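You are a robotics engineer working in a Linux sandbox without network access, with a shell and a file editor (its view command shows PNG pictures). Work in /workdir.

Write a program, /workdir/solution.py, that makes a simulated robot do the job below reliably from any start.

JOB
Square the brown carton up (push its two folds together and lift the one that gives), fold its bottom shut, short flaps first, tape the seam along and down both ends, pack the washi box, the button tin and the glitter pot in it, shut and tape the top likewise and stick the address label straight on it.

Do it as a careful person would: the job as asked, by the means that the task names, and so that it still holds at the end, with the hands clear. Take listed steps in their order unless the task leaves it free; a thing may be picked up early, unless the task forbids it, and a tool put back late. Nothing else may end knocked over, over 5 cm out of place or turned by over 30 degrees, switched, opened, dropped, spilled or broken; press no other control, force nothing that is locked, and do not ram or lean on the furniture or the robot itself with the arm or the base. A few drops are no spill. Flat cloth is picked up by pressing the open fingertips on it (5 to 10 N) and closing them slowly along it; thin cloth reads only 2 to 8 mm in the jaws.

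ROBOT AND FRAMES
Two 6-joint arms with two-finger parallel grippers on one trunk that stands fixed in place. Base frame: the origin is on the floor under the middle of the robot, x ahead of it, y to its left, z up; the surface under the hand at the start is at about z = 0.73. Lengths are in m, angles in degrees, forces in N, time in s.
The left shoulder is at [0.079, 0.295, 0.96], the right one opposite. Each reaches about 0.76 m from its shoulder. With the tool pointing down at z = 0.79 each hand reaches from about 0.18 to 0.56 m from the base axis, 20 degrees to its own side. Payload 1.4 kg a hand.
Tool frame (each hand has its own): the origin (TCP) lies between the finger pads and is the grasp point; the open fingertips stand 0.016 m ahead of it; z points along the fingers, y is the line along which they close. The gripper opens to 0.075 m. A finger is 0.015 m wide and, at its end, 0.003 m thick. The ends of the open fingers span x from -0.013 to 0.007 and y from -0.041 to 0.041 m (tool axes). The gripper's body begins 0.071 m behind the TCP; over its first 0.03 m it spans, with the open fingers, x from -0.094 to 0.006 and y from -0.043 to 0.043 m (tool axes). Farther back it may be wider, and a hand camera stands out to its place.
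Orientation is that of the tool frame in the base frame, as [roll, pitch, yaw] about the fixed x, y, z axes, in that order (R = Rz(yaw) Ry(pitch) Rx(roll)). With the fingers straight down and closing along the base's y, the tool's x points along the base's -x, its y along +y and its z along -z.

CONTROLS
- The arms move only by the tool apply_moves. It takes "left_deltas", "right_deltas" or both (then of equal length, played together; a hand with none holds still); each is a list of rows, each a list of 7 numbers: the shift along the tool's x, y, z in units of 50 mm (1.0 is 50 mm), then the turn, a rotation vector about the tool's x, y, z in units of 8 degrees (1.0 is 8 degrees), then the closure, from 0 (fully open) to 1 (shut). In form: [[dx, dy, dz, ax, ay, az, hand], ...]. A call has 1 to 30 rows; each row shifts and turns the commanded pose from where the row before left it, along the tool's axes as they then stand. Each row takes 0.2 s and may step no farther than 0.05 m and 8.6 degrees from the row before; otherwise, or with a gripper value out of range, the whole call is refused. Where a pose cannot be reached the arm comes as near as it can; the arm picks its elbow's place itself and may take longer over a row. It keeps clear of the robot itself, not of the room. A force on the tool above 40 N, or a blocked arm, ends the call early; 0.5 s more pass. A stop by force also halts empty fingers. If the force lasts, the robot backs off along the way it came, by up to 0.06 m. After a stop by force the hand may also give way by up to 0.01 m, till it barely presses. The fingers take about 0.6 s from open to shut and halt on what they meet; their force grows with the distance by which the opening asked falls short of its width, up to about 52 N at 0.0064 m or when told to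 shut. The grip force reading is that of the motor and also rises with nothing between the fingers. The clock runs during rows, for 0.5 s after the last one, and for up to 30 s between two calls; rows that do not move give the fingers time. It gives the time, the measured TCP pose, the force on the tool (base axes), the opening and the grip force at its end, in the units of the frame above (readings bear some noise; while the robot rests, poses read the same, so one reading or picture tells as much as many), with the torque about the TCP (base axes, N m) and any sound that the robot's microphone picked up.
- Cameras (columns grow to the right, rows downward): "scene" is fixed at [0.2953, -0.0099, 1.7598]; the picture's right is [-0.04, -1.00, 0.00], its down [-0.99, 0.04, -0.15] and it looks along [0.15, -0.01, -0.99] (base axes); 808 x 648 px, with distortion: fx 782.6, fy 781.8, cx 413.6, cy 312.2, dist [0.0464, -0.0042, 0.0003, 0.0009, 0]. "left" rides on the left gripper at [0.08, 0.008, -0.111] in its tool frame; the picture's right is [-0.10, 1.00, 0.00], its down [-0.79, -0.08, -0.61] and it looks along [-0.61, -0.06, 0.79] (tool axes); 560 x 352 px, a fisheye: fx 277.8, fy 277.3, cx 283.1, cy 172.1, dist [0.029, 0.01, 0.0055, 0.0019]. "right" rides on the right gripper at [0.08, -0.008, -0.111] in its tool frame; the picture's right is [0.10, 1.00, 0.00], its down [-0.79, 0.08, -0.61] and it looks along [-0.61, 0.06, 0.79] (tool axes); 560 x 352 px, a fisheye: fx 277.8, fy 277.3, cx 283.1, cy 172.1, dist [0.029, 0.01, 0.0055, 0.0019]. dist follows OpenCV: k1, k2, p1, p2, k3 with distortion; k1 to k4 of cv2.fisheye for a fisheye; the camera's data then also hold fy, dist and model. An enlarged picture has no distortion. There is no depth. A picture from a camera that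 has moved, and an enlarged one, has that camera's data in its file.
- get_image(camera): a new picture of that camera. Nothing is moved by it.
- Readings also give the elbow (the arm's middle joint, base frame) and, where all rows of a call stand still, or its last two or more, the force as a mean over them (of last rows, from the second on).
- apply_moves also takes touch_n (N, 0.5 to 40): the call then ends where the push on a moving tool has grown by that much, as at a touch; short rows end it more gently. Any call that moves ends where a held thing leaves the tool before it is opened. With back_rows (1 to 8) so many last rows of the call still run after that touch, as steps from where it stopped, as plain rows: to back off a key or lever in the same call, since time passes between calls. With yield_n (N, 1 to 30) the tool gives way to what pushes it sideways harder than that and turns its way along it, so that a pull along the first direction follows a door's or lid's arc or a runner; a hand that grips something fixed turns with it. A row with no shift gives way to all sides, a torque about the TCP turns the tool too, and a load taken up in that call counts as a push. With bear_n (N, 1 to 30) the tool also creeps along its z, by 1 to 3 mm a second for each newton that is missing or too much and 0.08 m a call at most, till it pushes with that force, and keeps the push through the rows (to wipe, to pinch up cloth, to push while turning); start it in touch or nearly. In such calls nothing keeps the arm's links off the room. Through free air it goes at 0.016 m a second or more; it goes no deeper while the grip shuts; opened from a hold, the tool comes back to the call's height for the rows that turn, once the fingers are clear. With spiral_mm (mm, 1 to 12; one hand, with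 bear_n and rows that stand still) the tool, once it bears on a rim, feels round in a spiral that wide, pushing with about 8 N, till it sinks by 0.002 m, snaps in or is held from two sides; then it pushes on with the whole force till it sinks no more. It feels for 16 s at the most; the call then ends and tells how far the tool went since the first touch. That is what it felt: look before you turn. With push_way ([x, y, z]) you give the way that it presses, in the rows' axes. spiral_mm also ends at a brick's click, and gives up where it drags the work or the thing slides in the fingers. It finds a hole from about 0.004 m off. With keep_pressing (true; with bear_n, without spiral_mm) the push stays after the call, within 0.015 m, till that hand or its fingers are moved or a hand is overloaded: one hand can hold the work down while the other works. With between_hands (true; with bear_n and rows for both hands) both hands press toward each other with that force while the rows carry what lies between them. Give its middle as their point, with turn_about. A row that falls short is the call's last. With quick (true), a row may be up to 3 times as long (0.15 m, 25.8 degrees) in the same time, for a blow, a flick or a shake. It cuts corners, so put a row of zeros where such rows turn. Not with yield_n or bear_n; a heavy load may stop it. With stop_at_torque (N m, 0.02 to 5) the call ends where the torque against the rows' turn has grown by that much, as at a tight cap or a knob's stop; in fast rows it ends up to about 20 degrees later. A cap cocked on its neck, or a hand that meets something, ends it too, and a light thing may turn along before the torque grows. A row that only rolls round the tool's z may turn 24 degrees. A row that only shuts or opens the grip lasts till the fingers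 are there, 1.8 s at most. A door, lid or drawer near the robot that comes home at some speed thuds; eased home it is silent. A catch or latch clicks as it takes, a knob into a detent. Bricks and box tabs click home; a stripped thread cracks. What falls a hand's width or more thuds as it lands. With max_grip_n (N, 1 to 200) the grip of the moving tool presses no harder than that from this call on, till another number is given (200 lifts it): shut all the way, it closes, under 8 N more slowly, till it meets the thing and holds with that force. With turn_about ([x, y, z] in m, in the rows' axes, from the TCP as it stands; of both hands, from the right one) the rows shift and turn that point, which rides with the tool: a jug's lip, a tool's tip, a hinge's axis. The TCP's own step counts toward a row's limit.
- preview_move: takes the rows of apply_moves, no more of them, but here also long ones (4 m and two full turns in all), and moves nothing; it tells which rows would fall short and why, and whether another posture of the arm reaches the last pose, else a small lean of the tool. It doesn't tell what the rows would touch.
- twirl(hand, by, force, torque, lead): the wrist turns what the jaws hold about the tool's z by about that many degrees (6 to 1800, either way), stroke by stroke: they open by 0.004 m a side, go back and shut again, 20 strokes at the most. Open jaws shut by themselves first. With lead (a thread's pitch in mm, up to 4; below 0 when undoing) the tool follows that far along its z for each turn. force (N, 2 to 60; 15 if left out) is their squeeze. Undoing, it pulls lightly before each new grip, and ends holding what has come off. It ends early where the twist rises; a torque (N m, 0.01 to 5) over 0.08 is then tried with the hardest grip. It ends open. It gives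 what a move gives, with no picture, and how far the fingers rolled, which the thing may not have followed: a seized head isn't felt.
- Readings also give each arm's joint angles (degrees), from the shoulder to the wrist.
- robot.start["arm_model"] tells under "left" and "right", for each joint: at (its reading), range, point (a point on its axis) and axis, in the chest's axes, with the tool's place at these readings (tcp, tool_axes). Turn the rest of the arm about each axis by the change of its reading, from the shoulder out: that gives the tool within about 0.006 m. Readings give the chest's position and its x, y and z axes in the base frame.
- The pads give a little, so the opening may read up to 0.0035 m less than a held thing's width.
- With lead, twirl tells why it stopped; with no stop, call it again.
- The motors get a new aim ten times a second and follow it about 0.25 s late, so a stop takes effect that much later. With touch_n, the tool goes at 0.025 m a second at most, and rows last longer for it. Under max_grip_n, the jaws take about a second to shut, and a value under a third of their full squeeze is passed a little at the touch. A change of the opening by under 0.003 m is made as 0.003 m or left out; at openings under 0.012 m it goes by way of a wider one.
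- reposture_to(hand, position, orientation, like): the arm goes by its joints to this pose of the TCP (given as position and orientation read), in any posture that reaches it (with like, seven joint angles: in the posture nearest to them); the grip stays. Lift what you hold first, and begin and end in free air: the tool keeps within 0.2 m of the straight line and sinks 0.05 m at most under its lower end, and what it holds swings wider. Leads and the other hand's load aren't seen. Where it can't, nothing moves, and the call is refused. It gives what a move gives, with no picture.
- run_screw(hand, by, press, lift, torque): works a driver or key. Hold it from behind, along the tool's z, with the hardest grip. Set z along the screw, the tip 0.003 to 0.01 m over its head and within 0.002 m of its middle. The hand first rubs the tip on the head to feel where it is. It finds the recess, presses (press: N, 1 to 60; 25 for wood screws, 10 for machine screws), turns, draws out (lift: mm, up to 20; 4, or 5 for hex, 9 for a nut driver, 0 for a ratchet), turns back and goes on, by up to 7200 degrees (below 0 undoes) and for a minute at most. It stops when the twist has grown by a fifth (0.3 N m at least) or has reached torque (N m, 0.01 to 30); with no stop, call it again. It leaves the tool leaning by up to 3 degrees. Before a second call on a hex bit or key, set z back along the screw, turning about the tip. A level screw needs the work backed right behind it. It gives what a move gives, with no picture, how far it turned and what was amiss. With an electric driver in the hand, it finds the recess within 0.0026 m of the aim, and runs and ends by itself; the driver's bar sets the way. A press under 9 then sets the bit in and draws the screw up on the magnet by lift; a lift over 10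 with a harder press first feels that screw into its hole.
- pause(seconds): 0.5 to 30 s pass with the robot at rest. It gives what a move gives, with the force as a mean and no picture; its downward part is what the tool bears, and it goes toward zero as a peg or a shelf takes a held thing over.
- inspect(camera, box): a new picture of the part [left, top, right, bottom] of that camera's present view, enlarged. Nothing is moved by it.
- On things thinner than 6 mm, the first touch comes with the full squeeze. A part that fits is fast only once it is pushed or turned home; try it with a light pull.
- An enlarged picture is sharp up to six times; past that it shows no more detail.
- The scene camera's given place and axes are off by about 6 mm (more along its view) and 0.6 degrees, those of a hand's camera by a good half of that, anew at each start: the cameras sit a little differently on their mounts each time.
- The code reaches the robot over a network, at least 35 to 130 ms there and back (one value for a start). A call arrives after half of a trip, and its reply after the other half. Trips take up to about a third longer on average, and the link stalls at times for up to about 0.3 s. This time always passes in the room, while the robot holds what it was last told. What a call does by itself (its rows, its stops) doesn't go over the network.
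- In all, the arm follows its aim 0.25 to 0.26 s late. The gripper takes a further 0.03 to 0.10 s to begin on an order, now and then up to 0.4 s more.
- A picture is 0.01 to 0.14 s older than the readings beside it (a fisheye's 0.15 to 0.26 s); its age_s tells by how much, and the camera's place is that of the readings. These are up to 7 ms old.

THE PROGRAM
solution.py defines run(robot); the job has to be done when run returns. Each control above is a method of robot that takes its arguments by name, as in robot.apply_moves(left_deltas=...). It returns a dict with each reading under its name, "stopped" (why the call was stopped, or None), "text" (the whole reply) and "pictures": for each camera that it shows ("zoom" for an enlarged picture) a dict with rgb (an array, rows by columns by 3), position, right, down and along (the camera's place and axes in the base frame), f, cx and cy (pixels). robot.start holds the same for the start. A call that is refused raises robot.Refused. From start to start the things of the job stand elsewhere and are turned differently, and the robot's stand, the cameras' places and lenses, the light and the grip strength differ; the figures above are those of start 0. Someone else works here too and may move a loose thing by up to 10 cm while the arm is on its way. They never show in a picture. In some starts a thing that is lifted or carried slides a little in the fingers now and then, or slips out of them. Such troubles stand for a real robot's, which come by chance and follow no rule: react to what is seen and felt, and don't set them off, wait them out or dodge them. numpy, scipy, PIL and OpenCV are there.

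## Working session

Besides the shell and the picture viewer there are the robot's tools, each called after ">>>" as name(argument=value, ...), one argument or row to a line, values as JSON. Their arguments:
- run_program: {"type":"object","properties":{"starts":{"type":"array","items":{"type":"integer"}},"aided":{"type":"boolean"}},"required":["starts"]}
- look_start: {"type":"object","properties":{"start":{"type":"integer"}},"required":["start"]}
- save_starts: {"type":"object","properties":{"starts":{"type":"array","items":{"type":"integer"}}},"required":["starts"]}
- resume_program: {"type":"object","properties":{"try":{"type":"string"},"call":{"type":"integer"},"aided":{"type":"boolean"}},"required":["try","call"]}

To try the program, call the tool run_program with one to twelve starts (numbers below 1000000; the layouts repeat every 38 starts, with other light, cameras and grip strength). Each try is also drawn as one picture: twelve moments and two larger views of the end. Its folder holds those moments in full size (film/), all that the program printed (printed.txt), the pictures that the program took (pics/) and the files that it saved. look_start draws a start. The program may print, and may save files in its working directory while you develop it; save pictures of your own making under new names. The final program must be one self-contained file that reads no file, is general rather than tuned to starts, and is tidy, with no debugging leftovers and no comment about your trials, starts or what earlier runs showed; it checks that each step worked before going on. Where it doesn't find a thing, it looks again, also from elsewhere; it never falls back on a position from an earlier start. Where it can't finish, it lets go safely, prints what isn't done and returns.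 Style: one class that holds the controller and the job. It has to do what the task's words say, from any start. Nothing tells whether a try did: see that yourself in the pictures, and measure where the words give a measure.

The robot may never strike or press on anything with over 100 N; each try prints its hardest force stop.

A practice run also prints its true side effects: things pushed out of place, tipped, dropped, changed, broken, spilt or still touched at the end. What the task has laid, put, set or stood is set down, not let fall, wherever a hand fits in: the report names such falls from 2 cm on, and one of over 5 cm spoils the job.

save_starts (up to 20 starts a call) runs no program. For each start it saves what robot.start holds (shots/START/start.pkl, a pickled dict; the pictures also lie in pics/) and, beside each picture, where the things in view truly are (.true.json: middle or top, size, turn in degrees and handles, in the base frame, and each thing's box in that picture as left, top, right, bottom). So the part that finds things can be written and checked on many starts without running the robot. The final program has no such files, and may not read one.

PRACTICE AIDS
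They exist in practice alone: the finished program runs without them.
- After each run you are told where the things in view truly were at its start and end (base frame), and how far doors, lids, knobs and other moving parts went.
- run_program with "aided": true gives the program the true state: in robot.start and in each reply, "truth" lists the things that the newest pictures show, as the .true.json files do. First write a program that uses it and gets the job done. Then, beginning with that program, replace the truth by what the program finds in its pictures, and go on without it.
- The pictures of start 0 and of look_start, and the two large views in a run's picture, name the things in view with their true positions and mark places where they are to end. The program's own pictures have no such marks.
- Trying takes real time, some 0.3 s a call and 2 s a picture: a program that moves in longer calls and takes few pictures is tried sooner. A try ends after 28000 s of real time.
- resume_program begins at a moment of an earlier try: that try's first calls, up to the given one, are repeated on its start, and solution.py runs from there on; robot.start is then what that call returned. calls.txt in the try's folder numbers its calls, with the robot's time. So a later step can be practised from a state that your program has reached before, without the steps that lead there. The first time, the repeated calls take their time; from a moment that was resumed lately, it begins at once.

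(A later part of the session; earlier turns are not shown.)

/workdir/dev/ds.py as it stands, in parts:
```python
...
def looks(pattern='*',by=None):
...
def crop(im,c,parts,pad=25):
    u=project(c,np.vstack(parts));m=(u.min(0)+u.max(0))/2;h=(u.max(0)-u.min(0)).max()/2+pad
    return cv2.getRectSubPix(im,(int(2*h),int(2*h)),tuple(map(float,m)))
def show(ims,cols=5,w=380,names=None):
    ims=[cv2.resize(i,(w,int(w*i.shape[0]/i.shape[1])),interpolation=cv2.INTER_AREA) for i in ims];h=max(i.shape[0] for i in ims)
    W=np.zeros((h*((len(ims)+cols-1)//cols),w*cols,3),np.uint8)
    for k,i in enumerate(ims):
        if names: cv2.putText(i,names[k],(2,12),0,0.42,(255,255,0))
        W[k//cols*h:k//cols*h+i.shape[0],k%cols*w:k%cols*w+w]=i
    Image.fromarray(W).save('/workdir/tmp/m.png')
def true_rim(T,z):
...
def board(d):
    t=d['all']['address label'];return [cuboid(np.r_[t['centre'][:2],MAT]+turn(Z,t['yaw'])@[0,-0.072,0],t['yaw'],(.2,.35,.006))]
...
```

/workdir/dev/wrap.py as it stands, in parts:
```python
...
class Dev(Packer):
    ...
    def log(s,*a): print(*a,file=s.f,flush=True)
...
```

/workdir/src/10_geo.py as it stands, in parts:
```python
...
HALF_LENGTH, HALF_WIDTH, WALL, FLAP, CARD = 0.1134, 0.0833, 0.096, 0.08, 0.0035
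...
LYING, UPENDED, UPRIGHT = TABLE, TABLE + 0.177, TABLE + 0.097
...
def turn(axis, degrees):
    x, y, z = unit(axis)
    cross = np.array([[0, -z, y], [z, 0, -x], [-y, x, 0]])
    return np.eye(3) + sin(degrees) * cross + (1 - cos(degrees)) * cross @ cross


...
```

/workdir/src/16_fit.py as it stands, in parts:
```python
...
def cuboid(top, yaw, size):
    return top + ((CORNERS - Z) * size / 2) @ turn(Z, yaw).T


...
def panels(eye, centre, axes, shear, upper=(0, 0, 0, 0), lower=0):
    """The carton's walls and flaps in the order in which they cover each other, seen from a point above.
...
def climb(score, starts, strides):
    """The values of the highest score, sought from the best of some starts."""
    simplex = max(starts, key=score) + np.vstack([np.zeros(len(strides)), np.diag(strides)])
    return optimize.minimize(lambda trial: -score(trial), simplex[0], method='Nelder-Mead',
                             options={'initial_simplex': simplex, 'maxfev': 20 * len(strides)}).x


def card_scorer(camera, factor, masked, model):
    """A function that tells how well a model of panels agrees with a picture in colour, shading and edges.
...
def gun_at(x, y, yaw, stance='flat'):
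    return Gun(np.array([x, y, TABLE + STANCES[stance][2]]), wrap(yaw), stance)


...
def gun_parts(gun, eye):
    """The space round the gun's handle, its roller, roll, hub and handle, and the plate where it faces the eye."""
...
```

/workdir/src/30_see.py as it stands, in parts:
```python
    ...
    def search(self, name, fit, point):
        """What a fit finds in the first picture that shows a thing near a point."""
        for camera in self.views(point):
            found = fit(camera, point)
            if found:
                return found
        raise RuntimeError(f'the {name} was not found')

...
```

```bash
cd /workdir && cat src/15_vis.py; sed -n 1,140p src/16_fit.py
```

```text
def project(camera, points):
    way = np.asarray(points, float) - camera['position']
    x, y, z = (way @ camera[axis] for axis in ('right', 'down', 'along'))
    k, z = camera.get('dist'), np.maximum(z, 0.01)
    if camera.get('model') == 'fisheye':
        radius = np.hypot(x, y) + 1e-9
        angle = np.arctan2(radius, z)
        scale = angle * np.polyval([*k[::-1], 1], angle**2) / radius
    else:
        square = (x * x + y * y) / z**2
        scale = (1 if k is None else 1 + k[0] * square + k[1] * square**2) / z
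    return np.stack([camera['cx'] + camera['f'] * scale * x, camera['cy'] + camera.get('fy', camera['f']) * scale * y], axis=-1)


def sample(camera, image, points):
    """The values of an image where a grid of points shows in it, NaN outside of it."""
    pixels = project(camera, points).astype(np.float32)
    return cv2.remap(image, pixels[..., 0], pixels[..., 1], cv2.INTER_LINEAR, borderValue=(np.nan,) * 3)


def grid(xs, ys, z):
    return np.stack(np.broadcast_arrays(xs[:, None], ys[None], z), axis=-1)


def tints(rgb):
    """For each pixel, the logarithms of red over green, of green over blue, and of green."""
    red, green, blue = cv2.split(np.log(cv2.GaussianBlur(rgb.astype(np.float32), (0, 0), 0.8) + 4))
    return cv2.merge([red - green, green - blue, green])


def table_tint(camera):
    seen = sample(camera, tints(camera['rgb']), grid(np.arange(0.37, 0.72, 0.005), np.arange(-0.7, 0.42, 0.005), TABLE))
    seen = seen[seen[..., 2] > np.nanpercentile(seen[..., 2], 90) - 0.6]
    tint = np.median(seen, axis=0)
    for _ in range(8):
        tint = np.median(seen[np.linalg.norm(seen[:, :2] - tint[:2], axis=1) < 0.08], axis=0)
    return tint


def steps(profile, width):
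    """For each place of a profile, the mean of the values after it less that of the ones before."""
    return ndimage.correlate1d(profile, np.repeat([-1, 1], width) / width, mode='nearest')


def find_room(camera):
    """The table's front edge, and the wall and the standing leaflet as blocks."""
    xs, ys = np.arange(0.1, 1.0, 0.004), np.arange(-0.5, 0.7, 0.004)
    seen = sample(camera, camera['tints'], grid(xs, ys, TABLE))
    warmth, light = seen[..., 0] + seen[..., 1], seen[..., 2]
    rise = np.nan_to_num(steps(light.T, 3).T.clip(-0.2, 0.2) * (ndimage.shift(warmth, (-3, 0), order=0) > -0.1))
    edge = xs[np.argmax(rise[:, ys < 0.4].sum(axis=1) * (xs > 0.16) * (xs < 0.42))]
    wood = (abs(warmth) < 0.09) & (light > -0.5) & (xs > edge)[:, None]
    wall = max(0.41, ys[wood.sum(axis=0) > 10].max())
    white = (warmth < -0.15) & (light > -0.45) & (abs(xs - edge - 0.475) < 0.155)[:, None] & (ys < wall - 0.25)
    parts, _ = ndimage.label(ndimage.binary_opening(white, np.ones((3, 3))))
    rows, columns = np.nonzero(parts == np.argmax(np.bincount(parts.ravel())[1:]) + 1)
    hull = cv2.approxPolyDP(cv2.convexHull(np.float32([xs[rows], ys[columns]]).T.copy()), 0.008, True)[:, 0]
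    left, right = max(zip(hull, np.roll(hull, -1, axis=0)), key=lambda ends: ends[0][1] - ends[1][1])
    yaw = np.degrees(np.arctan2(right[0] - left[0], left[1] - right[1]))
    leaflet = Block(np.r_[left, TABLE + 0.28] + turn(Z, yaw) @ [0.12, -0.21, 0], yaw, (0.22, 0.42, 0.28))
    return edge, Block(np.array([0.5, wall + 0.06, 1.5]), 0, (1.5, 0.2, 1)), leaflet


CORNERS = np.array([(x, y, z) for x in (1, -1) for y in (1, -1) for z in (1, -1)])
CIRCLE = np.array([(cos(angle), sin(angle), 0) for angle in range(0, 360, 20)])


def cuboid(top, yaw, size):
    return top + ((CORNERS - Z) * size / 2) @ turn(Z, yaw).T


def cylinder(top, radius, height):
    return np.vstack([top + radius * CIRCLE, top + radius * CIRCLE - height * Z])


def panels(eye, centre, axes, shear, upper=(0, 0, 0, 0), lower=0):
    """The carton's walls and flaps in the order in which they cover each other, seen from a point above.

    upper gives the angles of the left, right, near and far flap at one end, lower that of all at the other."""
    across, end = np.array([sin(shear), -cos(shear), 0]), np.array([cos(shear), sin(shear), 0])
    out, half = np.array([end, -end, -X, X]), np.array([0.08 * across, 0.08 * across, 0.11 * Y, 0.11 * Y])
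    middle = half[::-1] * [[1], [-1], [-1], [1]] + CARD / 2 * out
    boards = [(middle, half, np.tile(WALL / 2 * Z, (4, 1)), CARD / 2 * out)]
    for up, fold in ((Z, np.c_[list(upper)]), (-Z, lower)):
        reach = FLAP / 2 * (cos(fold) * up - sin(fold) * out)
        boards.append((middle + np.outer([0.046, 0.046, 0.049, 0.049], up) + reach, 0.98 * half, reach,
                       CARD / 2 * (cos(fold) * out + sin(fold) * up)))
    boards = np.vstack(np.swapaxes(boards, 1, 2)) @ axes.T
    boards = boards[np.argsort(boards[:, 0] @ ((eye - centre) * [1, 1, 5]))]
    return centre + boards[:, :1] + CORNERS @ boards[:, 1:]


def shrunk(camera, factor):
    return dict(camera, tints=cv2.resize(camera['tints'], None, fx=1 / factor, fy=1 / factor, interpolation=cv2.INTER_AREA),
                f=camera['f'] / factor, fy=camera.get('fy', camera['f']) / factor,
                cx=(camera['cx'] + 0.5) / factor - 0.5, cy=(camera['cy'] + 0.5) / factor - 0.5)


def render(camera, parts):
    """An image that shows convex parts, each given by its corners, as their numbers from 1 on."""
    image = np.zeros(camera['tints'].shape[:2], np.uint8)
    pixels = np.int32(16 * project(camera, np.vstack(parts)))
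    for number, corners in enumerate(np.split(pixels, np.cumsum([len(part) for part in parts[:-1]], dtype=int)), 1):
        cv2.fillConvexPoly(image, cv2.convexHull(corners), number, shift=4)
    return image


def above(values, level, width):
    """1 where values lie well above a level, -1 where they lie well below it."""
    return np.clip((values - level) / width, -1, 1)


def climb(score, starts, strides):
    """The values of the highest score, sought from the best of some starts."""
    simplex = max(starts, key=score) + np.vstack([np.zeros(len(strides)), np.diag(strides)])
    return optimize.minimize(lambda trial: -score(trial), simplex[0], method='Nelder-Mead',
                             options={'initial_simplex': simplex, 'maxfev': 20 * len(strides)}).x


def card_scorer(camera, factor, masked, model):
    """A function that tells how well a model of panels agrees with a picture in colour, shading and edges.

    The colour counts neither in deep shadow nor on the masked parts of the room, which are as brown as card."""
    def edges(axis):
        slope = np.diff(cv2.GaussianBlur(light, (0, 0), 0.7), axis=axis)
        return 6 / factor * (cv2.GaussianBlur(np.tanh(abs(slope) / 0.06), (0, 0), 1) - 0.2)

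    def score(values):
        parts = model(*values)
        image, normals = render(camera, parts), (parts[:, 0] - parts[:, 1]) / CARD
        upward = normals[:, 2] * np.sign((normals * (camera['position'] - parts[:, 0])).sum(axis=1))
        shading = cv2.LUT(image, np.resize(np.float32([0, *above(upward, 0.3, 0.3)]), 256))
        return (np.vdot(gain, image > 0) + 0.3 * np.vdot(bright, shading)
                + np.vdot(across, image[:, 1:] != image[:, :-1]) + np.vdot(down, image[1:] != image[:-1]))

    camera = shrunk(camera, factor)
    red, yellow, light = cv2.split(camera['tints'])
    gain = above(red + yellow, np.interp(light, [-1.2, -0.5], [0.03, 0.09]), 0.05) * np.clip(light + 1.9, 0, 1)
    counts = (render(camera, masked) == 0) & (red + yellow < 0.4)
    gain = np.where(ndimage.binary_fill_holes(cv2.blur(gain * counts, (3, 3)) > 0), np.maximum(gain, 0), gain)
    gain = np.where(counts, gain, np.minimum(gain, 0.15)).astype(np.float32)
    bright, down, across = counts * above(light, -0.55, 0.2), edges(0), edges(1)
    return score


def fit_tube(camera, masked, near):
    """Score, middle of the lower long wall, yaw, shear and flap angles of the carton where it lies on its side."""
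    def model(x, y, yaw, shear):
        shear = np.clip(shear, 2, 105)
        return panels(camera['position'], np.array([x, y, TABLE + CARD + 0.08 * sin(shear)]), turn(Z, yaw) @ turn(Y, -90), shear)

    rough, fine = (card_scorer(camera, factor, masked, model) for factor in (4, 2))
    starts = [climb(rough, [(*(near + shift)[:2], yaw, shear) for shift in (0, *0.09 * CIRCLE[::2]) for yaw in (-25, 0, 25)],
                    (0.02, 0.02, 8, 16)) for shear in (2, 45, 90)]
    x, y, yaw, shear = values = climb(fine, starts, (0.005, 0.005, 2, 4))
    shear = np.clip(shear, 2, 105)
    return fine(values), np.array([x, y, TABLE]) + 0.08 * cos(shear) * turn(Z, yaw) @ Y, yaw, shear, np.zeros(4)


def fit_carton(camera, masked, level, near):
    """Score, rim, yaw, shear and flap angles of the carton where it stands."""
    def shear(yaw, ends):
        return 90 + np.clip(ends - yaw, -35, 35) * (level == UPENDED)

    def model(x, y, yaw, ends, *flaps):
        return panels(camera['position'], np.array([x, y, level - WALL / 2]), turn(Z, yaw), shear(yaw, ends), flaps, 90 * (level == UPRIGHT))

    def placed(flaps):
        x, y, yaw = climb(lambda v: rough([*v, v[2], *flaps]), [(*(near[:2] + shift), 0) for shift in (0, *0.08 * CIRCLE[::3, :2])],
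                          (0.025, 0.025, 20))
        return max((moved(rough, [(x, y, yaw + sector + by, yaw + sector + by) for by in (-15, 0, 15)], flaps, 0.008)
                    for sector in (0, 45, 90, 135)), key=rough)

    def moved(score, starts, flaps, stride):
        return np.r_[climb(lambda v: score([*v, *flaps]), starts, stride * np.array([1, 1, 700, 700])), flaps]

    rough, fine = (card_scorer(camera, factor, masked, model) for factor in (4, 2))
    values = max(map(placed, ((0, 0, 0, 0), (68, 68, -2, -2), (88, 88, 52, 52), (90, 90, 90, 90))), key=rough)
    values = moved(fine, [values[:4]], values[4:], 0.003)
    for flap in range(7, 3, -1):
        angles = range(-30, 20 if values[4:6].max() < 20 else 91, 4) if flap > 5 else range(-6, 91, 4)
        other = max((np.r_[values[:flap], angle, values[flap + 1:]] for angle in angles), key=fine)
        if fine(other) > fine(values) + 5 * abs(other - values).sum():
            values = other
    x, y, yaw, ends, *_ = values = moved(fine, [values[:4]], values[4:], 0.002)
    flaps = values[[4, 5, 6, 7] if abs(wrap(yaw)) < 90 else [5, 4, 7, 6]]
    return fine(values), np.array([x, y, level + 0.004 * (flaps[2:].min() > 30)]), wrap(yaw, 180), shear(yaw, ends), flaps


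def fit_held_carton(camera, middle, yaw, level):
    """Rim and yaw of the shut carton under a hand, which may have shifted it a little."""
    def model(x, y, yaw):
        return panels(camera['position'], np.array([x, y, level - WALL / 2]), turn(Z, yaw), 90, (90,) * 4, 90 * (level == UPRIGHT))

    starts = [(*(middle + turn(Z, yaw) @ [sway, 0, 0])[:2], yaw) for sway in np.arange(-0.02, 0.025, 0.004)]
    x, y, yaw = climb(card_scorer(camera, 2, [cuboid(middle, yaw, (0, 0, 0))], model), starts, (0.002, 0.002, 1))
    return np.array([x, y, middle[2]]), yaw


def carton_block(middle, yaw, shear, flaps):
    if middle[2] > LYING:
```

```bash
cd /workdir && cat > dev/foldstat.py <<'E'
import re,glob,sys
for d in sorted(glob.glob('runs/*')):
    n=int(d.split('/')[1][:3])
    if n<int(sys.argv[1]): continue
    try: L=[re.sub(r'\[ +','[',re.sub(r' +',' ',l)).strip() for l in open(d+'/log.txt')]
    except: continue
    car=None;wall=None;i=0
    seq=[]
    for l in L:
        if l.startswith('carton'):
            if seq: print(d[5:],car[7:40].split('] err')[0].rsplit('[',1)[0],car.split('err')[1].rsplit(']',1)[0]+']',' '.join(seq)); seq=[]
            car=l
        m=re.match(r'wall \d+ B \[(.*?)\] T \[(.*?)\] \[(.*?)\] (\S+)',l)
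        if m:
            wall=m
            if seq and k in (3,4,5,8):
                fl=m.group(1 if car[7]=='B' else 2).split(',')
                seq.append(f"{k}:{fl[2]},{fl[3]}({int(1000*(float(m.group(3).split(',')[0])-x0)):+d})")
        m=re.match(r'(\d+) \d+ fold_long:\w+ (\w) \[.*?\] e \[(.*?)\].*',l)
        if m:
            if not seq: first=int(m.group(1));seq=['|'];x0=float(wall.group(3).split(',')[0])
            k=int(m.group(1))-first+1
            q=re.search(r'leant on something, up to (\d+)',l)
            if q and m.group(2)=='r': seq.append(f'L{q.group(1)}')
E
python3 dev/foldstat.py 83 | cut -c1-150; grep -m1 leant runs/105_start80/log.txt | cut -c100-400
```

```text
085_start0 B [461 -145] 0 88   [-2 0] | L4 3:0,2(+4) 4:35,2(+7) 5:35,2(+7) 8:90,7(-7)
085_start0 T [466 -148] 19 92   [0 2] | L12 3:-1,-12(+0) 4:43,-13(+0) L11 5:44,-6(+0) 8:90,9(-1)
085_start22 B [457 -144] 0 87   [-1 -2] | 3:-2,-1(+1) 4:41,-1(+6) 5:39,-1(+4) 8:90,11(-2)
085_start22 T [459 -152] 19 90   [-1 -1] | L4 3:-1,-10(+0) 4:45,-11(+0) 5:41,-10(+9) 8:90,-7(+7)
086_start12 B [423 -203] -3 87   [0 -8] | L5 3:-1,-2(+4) 4:28,0(+11) 5:28,0(+11) 8:30,14(+23)
086_start12 B [459 -214] -12 90   [-1 -3] | 3:16,90(+37) 4:17,90(+40) 5:17,52(+37) 8:16,51(+51)
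086_start12 B [518 -253] -25 91   [1 -4] | 3:11,90(+26) 4:25,90(+27) 5:18,52(+28) 8:16,51(+47)
086_start12 B [572 -292] -22 90   [-2 -3] | 3:12,90(+25) 4:16,90(+25) 5:18,52(+23) 8:16,51(+50)
086_start13 B [441 -159] -5 89   [1 -5] | 3:-1,-2(+1) 4:41,-2(+5) 5:38,-2(+4) 8:90,8(+0)
086_start13 T [456 -176] 15 90   [1 0] | L13 3:0,-4(+1) 4:45,-6(+1) L9 5:42,-1(+5) 8:90,9(+4)
086_start31 B [475 -204] 4 88   [0 -3] | L12 3:0,5(+15) 4:39,6(+20) L9 5:39,0(+18) 8:30,17(+19)
086_start31 B [501 -210] -10 90   [-2 -2] | 3:19,90(+36) 4:19,90(+38) 5:20,52(+38) 8:25,52(+52)
086_start31 B [555 -237] -15 90   [-3 -2] | 3:18,90(+29) 4:18,90(+31) 5:20,53(+31) 8:23,52(+52)
086_start31 B [613 -253] -23 88   [-3 -4] | 3:17,90(+33) 4:17,90(+33) 5:18,53(+24) 8:23,53(+22)
086_start5 B [396 -185] 3 88   [1 -8] | L6 3:0,0(+6) 4:37,0(+8) 5:36,0(+8) 8:90,10(-8)
087_start1 B [429 -143] -3 88   [1 -7] | 3:-1,-2(+0) 4:42,-2(+8) 5:38,-2(+9) 8:90,9(-3)
087_start12 B [424 -198] -4 88   [2 -6] | 3:-1,-2(+1) 4:34,-2(+9) 5:34,-2(+9) 8:90,6(-7)
087_start18 B [432 -155] -2 87   [-2 -3] | 3:-1,-2(+1) 4:42,-2(+6) 5:41,-2(+10) 8:90,14(+5)
087_start26 B [437 -126] -2 86   [2 1] | 3:-1,-2(+1) 4:42,-2(+8) 5:38,-2(+8) 8:90,10(+0)
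087_start26 T [448 -143] 14 90   [-1 2] | L7 3:-1,-5(+0) 4:47,-5(+1) L4 5:42,-2(+7) 8:90,9(+4)
087_start31 B [475 -196] 2 87   [0 -5] | L5 3:-2,1(+7) 4:43,2(+12) 5:39,1(+14) 8:90,11(+6)
087_start31 T [470 -214] 18 90   [2 -1] | L15 3:-1,-6(+0) 4:49,-7(+1) L13 5:43,-6(+14) 8:90,10(+5)
087_start7 B [462 -183] 2 86   [0 -2] | L4 3:-2,-3(+5) 4:38,-2(+10) 5:38,-2(+9) 8:90,10(-1)
089_start1 B [425 -140] -2 89   [1 -6] | 3:-2,-2(+0) 4:42,-2(+8) 5:38,-2(+10) 8:90,9(-2)
089_start7 B [451 -193] 1 86   [-2 -2] | L4 3:-1,0(+5) 4:38,1(+10) 5:35,1(+12) 8:90,9(-7)
089_start9 B [475 -160] -1 88   [1 -2] | L6 3:-1,-1(+6) 4:37,0(+10) 5:37,0(+11) 8:90,10(-1)
090_start0 B [456 -142] 1 88   [-2 0] | 3:0,1(+1) 4:35,1(+8) 5:35,1(+8) 8:32,14(+12)
090_start0 B [475 -148] -8 89   [-1 1] | 3:90,90(-1) 5:53,53(+0)
090_start15 B [435 -155] 2 88   [3 -6] | 3:-2,-2(+1) 4:36,-2(+10) 5:36,-2(+10) 8:90,7(-4)
090_start15 B [434 -157] 10 91   [1 -3] | 3:84,31(+62) 4:90,34(+68) 5:53,14(+35) 8:90,16(+7)
090_start9 B [481 -159] -1 87   [1 -3] | L4 3:-1,-3(+6) 4:38,-2(+10) 5:38,-2(+10) 8:90,12(+2)
091_start0 B [465 -144] -1 89   [1 0] | 3:0,2(+0) 4:37,2(+9) 5:37,2(+9) 8:90,6(-10)
091_start0 B [466 -149] 10 90   [-3 2] | 3:90,19(+61) 3:52,19(-7)
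091_start0 B [457 -149] 9 92   [-3 0] | 3:90,20(+62) 3:52,20(-14)
091_start0 B [443 -149] 9 92   [-4 1] | 3:90,42(+60) 3:52,20(-13)
091_start15 B [437 -155] 2 88   [3 -6] | 3:-2,-2(+2) 4:34,-2(+12) 5:34,-2(+12) 8:90,7(-2)
093_start9 B [485 -167] -1 88   [-2 -3] | L5 3:0,-1(+3) 4:36,-2(+8) 5:36,-2(+9) 8:90,10(+2)
094_start0 B [467 -147] 10 90   [-3 2] | 5:90,18(+5) 8:90,48(+1)
097_start61 B [439 -192] -8 88   [-2 -5] | 3:-1,-2(+0) 4:42,-2(+6) 5:40,-2(+7) 8:90,14(+12)
097_start61 B [445 -213] 8 88   [-1 -6] | 3:56,25(+4) 5:90,25(+21) 8:90,27(+23)
097_start61 B [450 -210] 9 89   [-1 -3] | 3:53,27(+7) 5:90,27(+23) 8:90,26(+26)
097_start61 B [450 -212] 10 88   [-1 -5] | 4:59,27(+0) 5:90,27(+19) 8:90,57(+22)
097_start65 B [431 -206] -2 87   [-3 -5] | 3:-2,-1(+2) 4:41,-1(+8) 5:42,-1(+9) 8:90,10(+1)
097_start66 B [474 -153] 2 90   [2 -6] | L5 3:-1,-4(+5) 4:41,-4(+10) 5:41,-4(+11) 8:90,10(+5)
097_start66 T [457 -155] 16 90   [0 -4] | L18 3:-1,-1(+2) 4:43,1(+3) L14 5:35,-1(+14) 8:90,12(+7)
097_start68 B [456 -205] 2 87   [-3 -5] | L9 3:-2,1(+9) 4:31,2(+15) L6 5:33,0(+14) 8:90,10(+1)
097_start73 B [445 -148] 1 89   [-2 -6] | 3:-1,0(+1) 4:44,0(+6) 5:41,0(+9) 8:90,13(+7)
097_start73 B [454 -151] 9 89   [0 -4] | 3:58,27(+1) 4:58,27(+2) 5:90,27(+18) 8:90,64(+20)
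105_start100 B [447 -190] 2 88   [5 -3] | L6 3:-2,-3(+6) 4:46,-2(+10) 5:43,-2(+13) 8:90,10(+7)
105_start104 B [458 -147] 0 88   [3 -4] | L5 3:-1,-2(+4) 4:41,-1(+9) 5:41,-1(+10) 8:90,8(+2)
105_start104 T [457 -149] 18 90   [2 -1] | L16 3:-1,-2(+2) 4:45,-1(+4) L12 5:36,-6(+17) 8:90,11(+10)
105_start106 B [443 -141] 0 87   [2 0] | 3:-2,-4(+2) 4:40,-4(+8) 5:41,-4(+8) 8:90,7(-3)
105_start106 T [445 -143] 16 90   [-3 3] | L12 3:-1,-10(+1) 4:45,-10(+1) L9 5:44,-5(+3) 8:90,8(+4)
105_start109 B [455 -137] -3 87   [-2 0] | 3:-1,-2(+0) 4:42,-2(+7) 5:40,-2(+7) 8:90,11(+1)
105_start109 T [474 -154] 13 90   [-2 2] | L11 3:-1,-7(+1) 4:48,-8(+1) L8 5:47,-3(+6) 8:90,10(+6)
105_start110 B [458 -138] -2 91   [1 2] | 3:-1,-2(+2) 4:49,-2(+5) 5:49,-2(+7) 8:90,13(+11)
105_start111 B [438 -143] 1 88   [-2 -2] | 3:1,2(+4) 4:43,2(+8) 5:39,2(+10) 8:90,17(+13)
105_start111 B [447 -149] 9 90   [-5 -1] | 5:90,31(+21) 8:90,70(+22)
105_start79 B [460 -185] -2 88   [-3 0] | 3:-1,-1(+1) 4:39,-1(+9) 5:38,-1(+10) 8:90,12(+6)
105_start79 T [467 -190] 15 90   [0 2] | L11 3:-1,-8(+0) 4:48,-10(+1) L9 5:45,-4(+7) 8:90,10(+8)
105_start80 B [485 -199] -4 86   [2 1] | L7 3:-2,-4(+7) 4:36,-4(+12) 5:14,-4(+44) 8:13,-6(+90)
105_start80 B [477 -204] 13 89   [9 8] | L15 3:10,1(+19) 4:30,2(+23) L12 5:31,-3(+19) 8:28,14(+20)
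105_start99 B [471 -198] -5 89   [3 0] | 3:-1,-2(+0) 4:45,-2(+4) 5:44,-2(+8) 8:90,11(+10)
m leant on something, up to 7 N:
```

```bash
cd /workdir && cat dev/bc.py; sed -n 1,133p src/30_see.py; ls runs/105_start80/pics | sed -n 30,50p | tr '\n' ' '
```

```text
# benchmark of the carton fit: bc.py PATTERN [every]
exec(open('/workdir/dev/ds.py').read())
from multiprocessing import Pool
every=int(sys.argv[2]) if len(sys.argv)>2 else 1
def one(run):
    out=[]
    for k,d in enumerate(looks(run,'find_carton')):
        if k%every or 'brown carton inside' not in d['all']: continue
        I=d['all']['brown carton inside'];z=I['top'][2];lv=UPRIGHT if z<0.745 else UPENDED if z>0.895 else None
        if lv is None or d.get('level') in(None,LYING) and z<.8: continue
        t=true_rim(d['T'],lv)
        if np.isnan(t[1]): continue
        c=d['camera'];near=d['things']['carton'][0]
        if np.linalg.norm((near-t[0])[:2])>0.1: continue
        g=d['gun'];r=fit_carton(c,board(d)+gun_parts(gun_at(*g[0][:2],g[1]),c["position"])[1:],lv,near)
        out.append((d['name'],lv==UPRIGHT,np.linalg.norm((r[1]-t[0])[:2])*1000,wrap(r[2]-t[1],180),r[3],r[4],np.array([d['all'].get(f'brown carton {k} '+('top' if lv==UPRIGHT else 'bottom')+' flap',{}).get('now',np.nan) for k in('left','right','front','back')])))
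    return out
R=sum(Pool(2).map(one,[os.path.basename(p) for p in sorted(glob.glob('/workdir/data/'+sys.argv[1]))],1),[])
e=np.array([r[2] for r in R]);a=np.abs([r[3] for r in R]);print(len(R),'mm',np.percentile(e,[50,90,99]),'deg',np.percentile(a,[50,90,99]))
for r in R:
    if r[2]>10+abs(r[4]-90)*2 or abs(r[3])>4 or max(abs(np.sort(r[5][k:k+2])-np.sort(r[6][k:k+2])).max() for k in(0,2))>15: print(r[0],r[1],round(r[2]),round(r[3],1),round(r[4]),r[5],r[6].round())

    # Looking

    def develop(self, name, picture):
        """Adds to a picture its tints, as they differ from that of the table."""
        camera = dict(picture, **{key: np.array(picture[key], float) for key in ('position', 'right', 'down', 'along')})
        camera['position'] -= self.eye_error * (name == 'scene')
        if name not in self.wood:
            self.wood[name] = table_tint(camera)
        return dict(camera, tints=tints(camera['rgb']) - self.wood[name])

    def look(self, point=None, size=0.55):
        """A picture of the scene camera, enlarged round a point where one is given."""
        if point is None:
            return self.develop('scene', self.robot.get_image(camera='scene')['pictures']['scene'])
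        half = self.eye['f'] * size / 2 / np.linalg.norm(point - self.eye['position']) * np.array([1, 0.85])
        corner = np.clip(project(self.eye, point) - half, 0, np.maximum(self.eye['size'] - 2 * half, 0))
        box = np.r_[corner, np.minimum(corner + 2 * half, self.eye['size'])].astype(int).tolist()
        return self.develop('scene', self.robot.inspect(camera='scene', box=box)['pictures']['zoom'])

    def glance(self, hand):
        return self.develop(hand, self.robot.get_image(camera=hand)['pictures'][hand])

    def peek(self, hand, target, eye, aslant=38):
        """A picture of a hand's camera, taken from a point toward a target that lies so far aslant of the fingers."""
        lens = axes_from([-sin(aslant), -0.06 * SIDE[hand], cos(aslant)], Z)
        turns = [turn(target - eye, roll) @ axes_from(target - eye, X) @ lens.T for roll in range(0, 360, 15)]
        poses = [(eye - axes @ [0.08, 0.008 * SIDE[hand], -0.111], axes) for axes in turns]
        self.closure[hand] = OPEN
        self.travel(hand, *max(poses, key=lambda pose: min(margin(hand, *pose), 700 * clearance(*pose, self.others()))))
        self.wait(0.5)
        return self.glance(hand)

    def overlook(self, hand, point, aside=0):
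        """A picture of a place from above, in which the fingers do not hide it."""
        way = flat(point - BASE[hand])
        eye = point - way + turn(Z, aside) @ unit(way) * np.clip(np.linalg.norm(way) - 0.1, 0.2, 0.4) + 0.37 * Z
        return self.peek(hand, point, eye, 19)

    def views(self, point):
        """Pictures of a place from one side after the other."""
        self.park()
        yield self.look(point, 0.7)
        for aside in (0, -12, 12):
            camera = self.overlook(HANDS[int(point[1] < 0)], point, aside)
            self.park()
            yield camera

    def search(self, name, fit, point):
        """What a fit finds in the first picture that shows a thing near a point."""
        for camera in self.views(point):
            found = fit(camera, point)
            if found:
                return found
        raise RuntimeError(f'the {name} was not found')

    def survey(self):
        """Learns the table's colour in each camera, and finds the table's edge, the wall and the leaflet."""
        for hand in HANDS:
            self.develop(hand, self.robot.start['pictures'][hand])
        self.park()
        camera = self.look()
        self.eye = dict(camera, rgb=None, tints=None, size=np.array(camera['rgb'].shape[1::-1]))
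        self.edge, self.things['wall'], self.things['leaflet'] = find_room(camera)

    def calibrate(self):
        """Finds how far the scene camera is off, by where it shows the fingertips in front of the flat carton."""
        errors = []
        for hand, along, heights in (('left', 0.06, (0.2, 0.11)), ('right', -0.2, (0.11, 0.2))):
            self.closure[hand] = SHUT
            ray = unit(self.eye['position'] - self.at(-0.03, along, 0))
            for height in heights:
                point = self.at(-0.03, along, 0) + ray * height / ray[2]
                poses = [tip(point, leaning(hand, lean, forward)) for lean in range(-45, 46, 15) for forward in (0, 15, 30)]
                self.swing(**{hand: max(poses, key=lambda pose: abs(pose[1][:, 1] @ ray) + min(margin(hand, *pose) - 8, 0))})
                shift = fit_fingers(shrunk(self.look(point, 0.2), 2), *self.pose(hand))
                errors.append(shift - ray * shift[2] / ray[2])
            self.park(hand)
        self.eye_error = np.mean(errors, axis=0)

    def find_carton(self, *levels):
        """Looks how the carton is placed. levels tell how it may be: LYING, UPENDED or UPRIGHT. Returns the picture."""
        self.park()
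        masked = [cuboid(*feeder_parts(*self.label)[0]._replace(size=(0.2, 0.35, 0))), *gun_parts(self.gun, self.eye['position'])[1:]]
        for _ in range(3):
            near = self.things['carton'].top
            camera = self.look(np.r_[near[:2], TABLE + 0.09], 0.6)
            fits = {level: fit_tube(camera, masked, near) if level == LYING else fit_carton(camera, masked, level, near)
                    for level in levels or [self.level]}
            self.level = max(fits, key=lambda level: fits[level][0])
            _, self.middle, self.yaw, self.shear, self.flaps = fits[self.level]
            self.things['carton'] = carton_block(self.middle, self.yaw, self.shear, self.flaps)
            if np.linalg.norm((self.things['carton'].top - near)[:2]) < 0.07:
                break
        return camera

    def expect_carton(self, place):
        self.things['carton'] = self.things['carton']._replace(top=np.r_[place[:2], self.things['carton'].top[2]])

    def find_label(self):
        self.label = self.search('label', fit_feeder, self.label[0])
        self.things['feeder'] = Block(self.label[0] + 0.014 * turn(Z, self.label[1]) @ Y, self.label[1], (0.12, 0.142, 0.075))

    def find_thing(self, name):
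        seen = self.search(name, lambda camera, near: fit_thing(camera, name, near, 0.25), self.things[name].top)
        self.things[name] = self.resting(seen, seen.top)

    def resting(self, thing, place):
        """A thing as it stands at a place, on the mat or on the table."""
        on_mat = distance(flat(place), feeder_parts(*self.label)[0]) == 0
        return thing._replace(top=np.r_[place[:2], (MAT if on_mat else TABLE) + thing.size[2]])

    def sight_gun(self, expected):
        """The gun as it shows from over its handle, or from higher up where that is out of reach."""
        hold = self.best_hold(expected) if expected.stance == 'flat' else None
        if hold is None:
            return fit_gun(self.overlook('right', gun_point(expected, GUN_MIDDLE)), expected)
        self.closure['right'] = OPEN
        self.travel('right', *self.gun_grasp(expected, hold, 0.13))
        self.wait(0.5)
        return fit_gun(self.glance('right'), expected)

    def find_gun(self):
        """Looks for the tape gun where it should be, then all over the right of the table, till two looks agree."""
        for place in (None, (0.45, -0.62), (0.4, -0.45), (0.65, -0.55), (0.35, -0.78), (0.6, -0.75), (0.5, -0.2)):
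            guess = fit_gun(self.overlook('right', np.r_[place, TABLE]), gun_at(*place, 0)) if place else self.gun
            for _ in range(3):
                seen = guess and self.sight_gun(guess)
                if seen and np.linalg.norm(seen.handle - guess.handle) < 0.05 and seen.stance[:3] == guess.stance[:3]:
                    self.gun = seen
                    return
                guess = seen
        raise RuntimeError('the tape gun was not found')
027_right.png 033_right.json 033_right.png 039_right.json 039_right.png 054_right.json 054_right.png 060_right.json 060_right.png 077_right.json 077_right.png 080_zoom.json 080_zoom.png 1005_zoom.json 1005_zoom.png 1009_right.json 1009_right.png 1036_zoom.json 1036_zoom.png 1037_zoom.json 1037_zoom.png 
```

```bash
cd /workdir && export OMP_NUM_THREADS=1 && cat dev/ds.py; time python3 dev/bc.py "105_*"
```

```text
# dataset access: for d in looks('076*','find_carton'): d['camera'] (developed), d['T'] (truth by name)
import sys,glob,pickle,os,json,time
sys.path.insert(0,'/workdir/dev');import cam
from PIL import Image
for _f in sorted(glob.glob('/workdir/src/1*.py')): exec(open(_f).read())
np.set_printoptions(precision=3,suppress=True,linewidth=200)
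def records(run):
    f=open(run+'/looks.pkl','rb');R=[]
    try:
        while True: R.append(pickle.load(f))
    except EOFError: pass
    P=sorted(glob.glob(run+'/*.png'),key=lambda p:int(os.path.basename(p).split('_')[0]))
    for d,p in zip(R,P[len(P)-len(R):]): d['file']=p;d['run']=os.path.basename(run);d['T']={t['name']:t for t in d['truth'] or []};d['name']=d['run'].replace('_start','/')+':'+str(d['n'])
    return R
def looks(pattern='*',by=None):
    for run in sorted(glob.glob('/workdir/data/'+pattern)):
        R=records(run);W={}
        for d in R:
            if by and not any(b in list(dict.fromkeys(d['by']))[:2] for b in by.split()): continue
            k=d['cam']
            if k not in W: W[k]=(d.get('wood') or {}).get(k)
            if W[k] is None: W[k]=table_tint(cam.load(R[0]['file'] if k=='scene' else f'{run}/000_{k}.png'))
            c=cam.load(d['file']);c['position']=c['position']-(d.get('eye_error') if k=='scene' and d.get('eye_error') is not None else 0);c['tints']=tints(c['rgb'])-W[k];d['camera']=c
            yield d
def draw(c,parts,color=(0,255,0),im=None):
    im=c['rgb'].copy() if im is None else im
    for p in parts: cv2.polylines(im,[cv2.convexHull((project(c,p)*16).astype(np.int32))],True,color,1,cv2.LINE_AA,4)
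    return im
def crop(im,c,parts,pad=25):
    u=project(c,np.vstack(parts));m=(u.min(0)+u.max(0))/2;h=(u.max(0)-u.min(0)).max()/2+pad
    return cv2.getRectSubPix(im,(int(2*h),int(2*h)),tuple(map(float,m)))
def show(ims,cols=5,w=380,names=None):
    ims=[cv2.resize(i,(w,int(w*i.shape[0]/i.shape[1])),interpolation=cv2.INTER_AREA) for i in ims];h=max(i.shape[0] for i in ims)
    W=np.zeros((h*((len(ims)+cols-1)//cols),w*cols,3),np.uint8)
    for k,i in enumerate(ims):
        if names: cv2.putText(i,names[k],(2,12),0,0.42,(255,255,0))
        W[k//cols*h:k//cols*h+i.shape[0],k%cols*w:k%cols*w+w]=i
    Image.fromarray(W).save('/workdir/tmp/m.png')
def true_rim(T,z):
    c=[];ref=T['brown carton inside']['top'] if 'brown carton inside' in T else None
    if 'brown carton inside' in T: t=T['brown carton inside'];c=[(np.array(t['top']),t['yaw'])]
    W={n:np.array(t['centre']) for n,t in T.items() if n=='brown carton' or n.startswith('brown') and(n.endswith('wall') or n.endswith('flap'))}
    if ref is None: ref=np.mean(list(W.values()),0)
    for n,t in T.items():
        if n=='brown carton': yaw=t['yaw'];d=0.0817*turn(Z,yaw)@Y
        elif n.startswith('brown') and n.endswith('wall'):
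            v=np.array(t['centre'])-t['pivot'];yaw=np.degrees(np.arctan2(v[1],v[0]));d=turn(Z,yaw)@Y*(0.0817 if 'back' in n else 0.1117);yaw+=0 if 'back' in n else 90
        else: continue
        c.append((min((np.array(t['centre'])+k*d for k in(1,-1)),key=lambda p:np.linalg.norm((p-ref)[:2])),yaw))
    if not c: return np.full(3,np.nan),np.nan
    return np.r_[np.mean([p for p,_ in c],0)[:2],z],wrap(c[0][1]+90,180)
def overlay(c,parts,col=(0,255,0),im=None):
    im=c['rgb'].copy() if im is None else im;im[cv2.morphologyEx(render(c,parts),cv2.MORPH_GRADIENT,np.ones((2,2)))>0]=col;return im
def board(d):
    t=d['all']['address label'];return [cuboid(np.r_[t['centre'][:2],MAT]+turn(Z,t['yaw'])@[0,-0.072,0],t['yaw'],(.2,.35,.006))]
def shot(s,k='scene'):
    c=cam.load(f'/workdir/shots/{s}/pics/000_{k}.png');c['tints']=tints(c['rgb'])-table_tint(c)
    return c,{t['name']:t for q in('left','right','scene') for t in json.load(open(f'/workdir/shots/{s}/pics/000_{q}.true.json'))['things']},{t['name'] for t in json.load(open(f'/workdir/shots/{s}/pics/000_{k}.true.json'))['things']}
def states(run):
    f=open(glob.glob(f'/workdir/runs/{run}/state.pkl')[0],'rb');R={}
    try:
        while True: n,d,r=pickle.load(f);d['now']=r;R[n]=d
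    except EOFError: pass
    return R
def rpose(r,h): return np.array(r[h+'_position']),Rotation.from_euler('xyz',r[h+'_orientation'],degrees=True).as_matrix()
mm=lambda v:np.round(np.array(v)*1000).astype(int)
306 mm [ 3.08   5.903 11.825] deg [0.395 0.951 1.449]
105/104:173 False 5 -0.7 89 [70. 90. -2. -2.] [73. 74. -1. -4.]
105/104:517 True 2 -0.3 90 [10.  0. 14.  0.] [ 0. -0. -1. -1.]
105/110:153 False 3 0.7 91 [58. 90. 52. 50.] [88. 88. 53. 53.]
105/111:498 True 13 0.3 90 [0. 0. 0. 0.] [ 1. -0. -8.  5.]
105/111:509 True 12 0.9 90 [0. 2. 0. 0.] [ 1.  2. -8.  5.]
105/111:520 True 12 1.2 90 [ 0.  2. -2.  0.] [ 1.  1. -8.  5.]
105/111:531 True 11 0.5 90 [ 0.  2. -2.  0.] [ 1.  1. -8.  5.]
105/111:542 True 11 0.5 90 [ 0.  2. -2.  0.] [ 1.  2. -8.  5.]
105/111:553 True 12 0.9 90 [ 0.  2. -2.  0.] [ 1.  2. -8.  5.]
105/111:564 True 12 0.5 90 [0. 2. 0. 0.] [ 1.  2. -8.  5.]
105/111:575 True 11 -0.0 90 [ 0.  2. -2.  0.] [ 1.  2. -8.  5.]
105/79:302 False 4 0.7 90 [90. 90. 74. 90.] [90. 90. 90. 90.]
105/80:302 False 11 0.8 89 [90. 78. -2.  2.] [71. 80. 10. -6.]
105/80:320 False 2 0.9 89 [78. 90. 90. 90.] [87. 88. 24. 51.]
105/80:328 False 3 0.3 89 [70. 90. 86. 90.] [86. 88. 24. 51.]
105/80:334 False 3 1.1 89 [66. 82. 90. 90.] [86. 88. 24. 51.]
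105/80:377 False 2 0.7 89 [90. 90. 90. 90.] [85. 88. 22. 42.]
105/80:396 False 2 0.5 90 [70. 90. 90. 90.] [85. 88. 22. 42.]
105/80:436 False 2 0.0 89 [90. 90. 90. 90.] [85. 88. 21. 42.]
105/80:466 False 2 0.1 89 [78. 90. 90. 90.] [85. 88. 21. 42.]
105/80:474 False 3 0.6 89 [74. 90. 86. 90.] [85. 88. 21. 42.]
105/80:514 False 4 -0.6 89 [74. 90. 90. 90.] [86. 88. 20. 50.]
105/80:716 False 4 -0.2 89 [86. 90. 90. 90.] [86. 88. 20. 50.]
105/80:724 False 3 0.2 89 [70. 82. 90. 90.] [86. 88. 20. 50.]
105/80:764 False 2 0.2 89 [74. 90. 90. 90.] [86. 88. 20. 44.]
105/80:775 False 2 0.6 89 [82. 90. 90. 90.] [86. 88. 20. 44.]
105/80:783 False 3 -0.4 88 [90. 90. 86. 90.] [86. 88. 20. 44.]
105/80:826 False 4 0.7 90 [90. 90. 90. 90.] [85. 88. 20. 44.]
105/80:837 False 3 0.5 89 [78. 90. 90. 90.] [85. 88. 20. 44.]
105/80:845 False 2 0.1 88 [90. 90. 90. 90.] [86. 88. 20. 44.]
105/80:879 False 5 0.2 89 [82. 90. 90. 90.] [85. 88. 19. 41.]
105/80:924 False 5 0.2 90 [78. 90. 90. 90.] [85. 88. 19. 41.]
105/80:932 False 2 0.9 89 [70. 90. 86. 90.] [85. 88. 19. 41.]
105/80:971 False 1 1.1 89 [78. 90. 90. 90.] [85. 88. 19. 42.]
105/80:982 False 2 1.3 89 [78. 90. 90. 90.] [85. 88. 19. 42.]
105/80:990 False 3 0.5 88 [90. 90. 86. 90.] [85. 88. 19. 42.]
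105/80:1031 False 3 0.7 89 [78. 90. 90. 90.] [86. 88. 19. 45.]
105/99:125 False 7 -0.5 84 [ 2. -6.  0. 18.] [-0.  0.  1.  1.]
real	3m58.466s
user	6m58.782s
sys	0m2.511s
```

```bash
cd /workdir && export OMP_NUM_THREADS=1 && cat > tmp/v.py <<'E'
exec(open('/workdir/dev/ds.py').read())
ims=[];N=[]
for run,ns in (('105_start80',(320,328,377)),('105_start110',(153,)),('105_start111',(498,)),('105_start79',(302,))):
    for d in looks(run,'find_carton'):
        if d['n'] in ns:
            c=d['camera'];I=d['all']['brown carton inside'];lv=UPRIGHT if I['top'][2]<0.745 else UPENDED
            t=true_rim(d['T'],lv)
            ims.append(crop(c['rgb'],c,[cuboid(t[0],t[1],(0.17,0.23,0.1))],40));N.append(d['name'])
            g=d['gun'];masked=board(d)+gun_parts(gun_at(*g[0][:2],g[1]),c["position"])[1:]
            def model(x,y,yaw,*fl): return panels(c['position'],np.array([x,y,lv-WALL/2]),turn(Z,yaw),90,fl,90*(lv==UPRIGHT))
            fine=card_scorer(c,2,masked,model);o=[]
            for fl in ((88,88,52,52),(90,90,90,90),(86,86,22,50),(86,86,50,22),(0,0,0,0),(0,0,5,-8),(0,0,-8,5)):
                v=climb(lambda v:fine([*v,*fl]),[(*t[0][:2],t[1])],(0.003,0.003,1));o.append(round(fine([*v,*fl])))
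            print(d['name'],c['position'],o)
show(ims,3,380,N)
E
python3 tmp/v.py
```

```text
105/80:320 [ 0.388 -0.077  1.71 ] [20894, 20911, 20916, 18841, 1975, 1630, 1312]
105/80:328 [ 0.388 -0.077  1.71 ] [20324, 20394, 20443, 17672, 511, 444, 447]
105/80:377 [ 0.388 -0.077  1.71 ] [17372, 18013, 17595, 15379, -404, -229, -551]
105/110:153 [ 0.016 -0.727  1.352] [24272, 22301, 22581, 20351, 13310, 13581, 13528]
105/111:498 [0.329 0.125 1.736] [-1678, -1411, -1153, -1342, 4230, 2788, 4826]
105/79:302 [ 0.315 -0.31   1.802] [24227, 25778, 21838, 22896, 3629, 3347, 3884]
```

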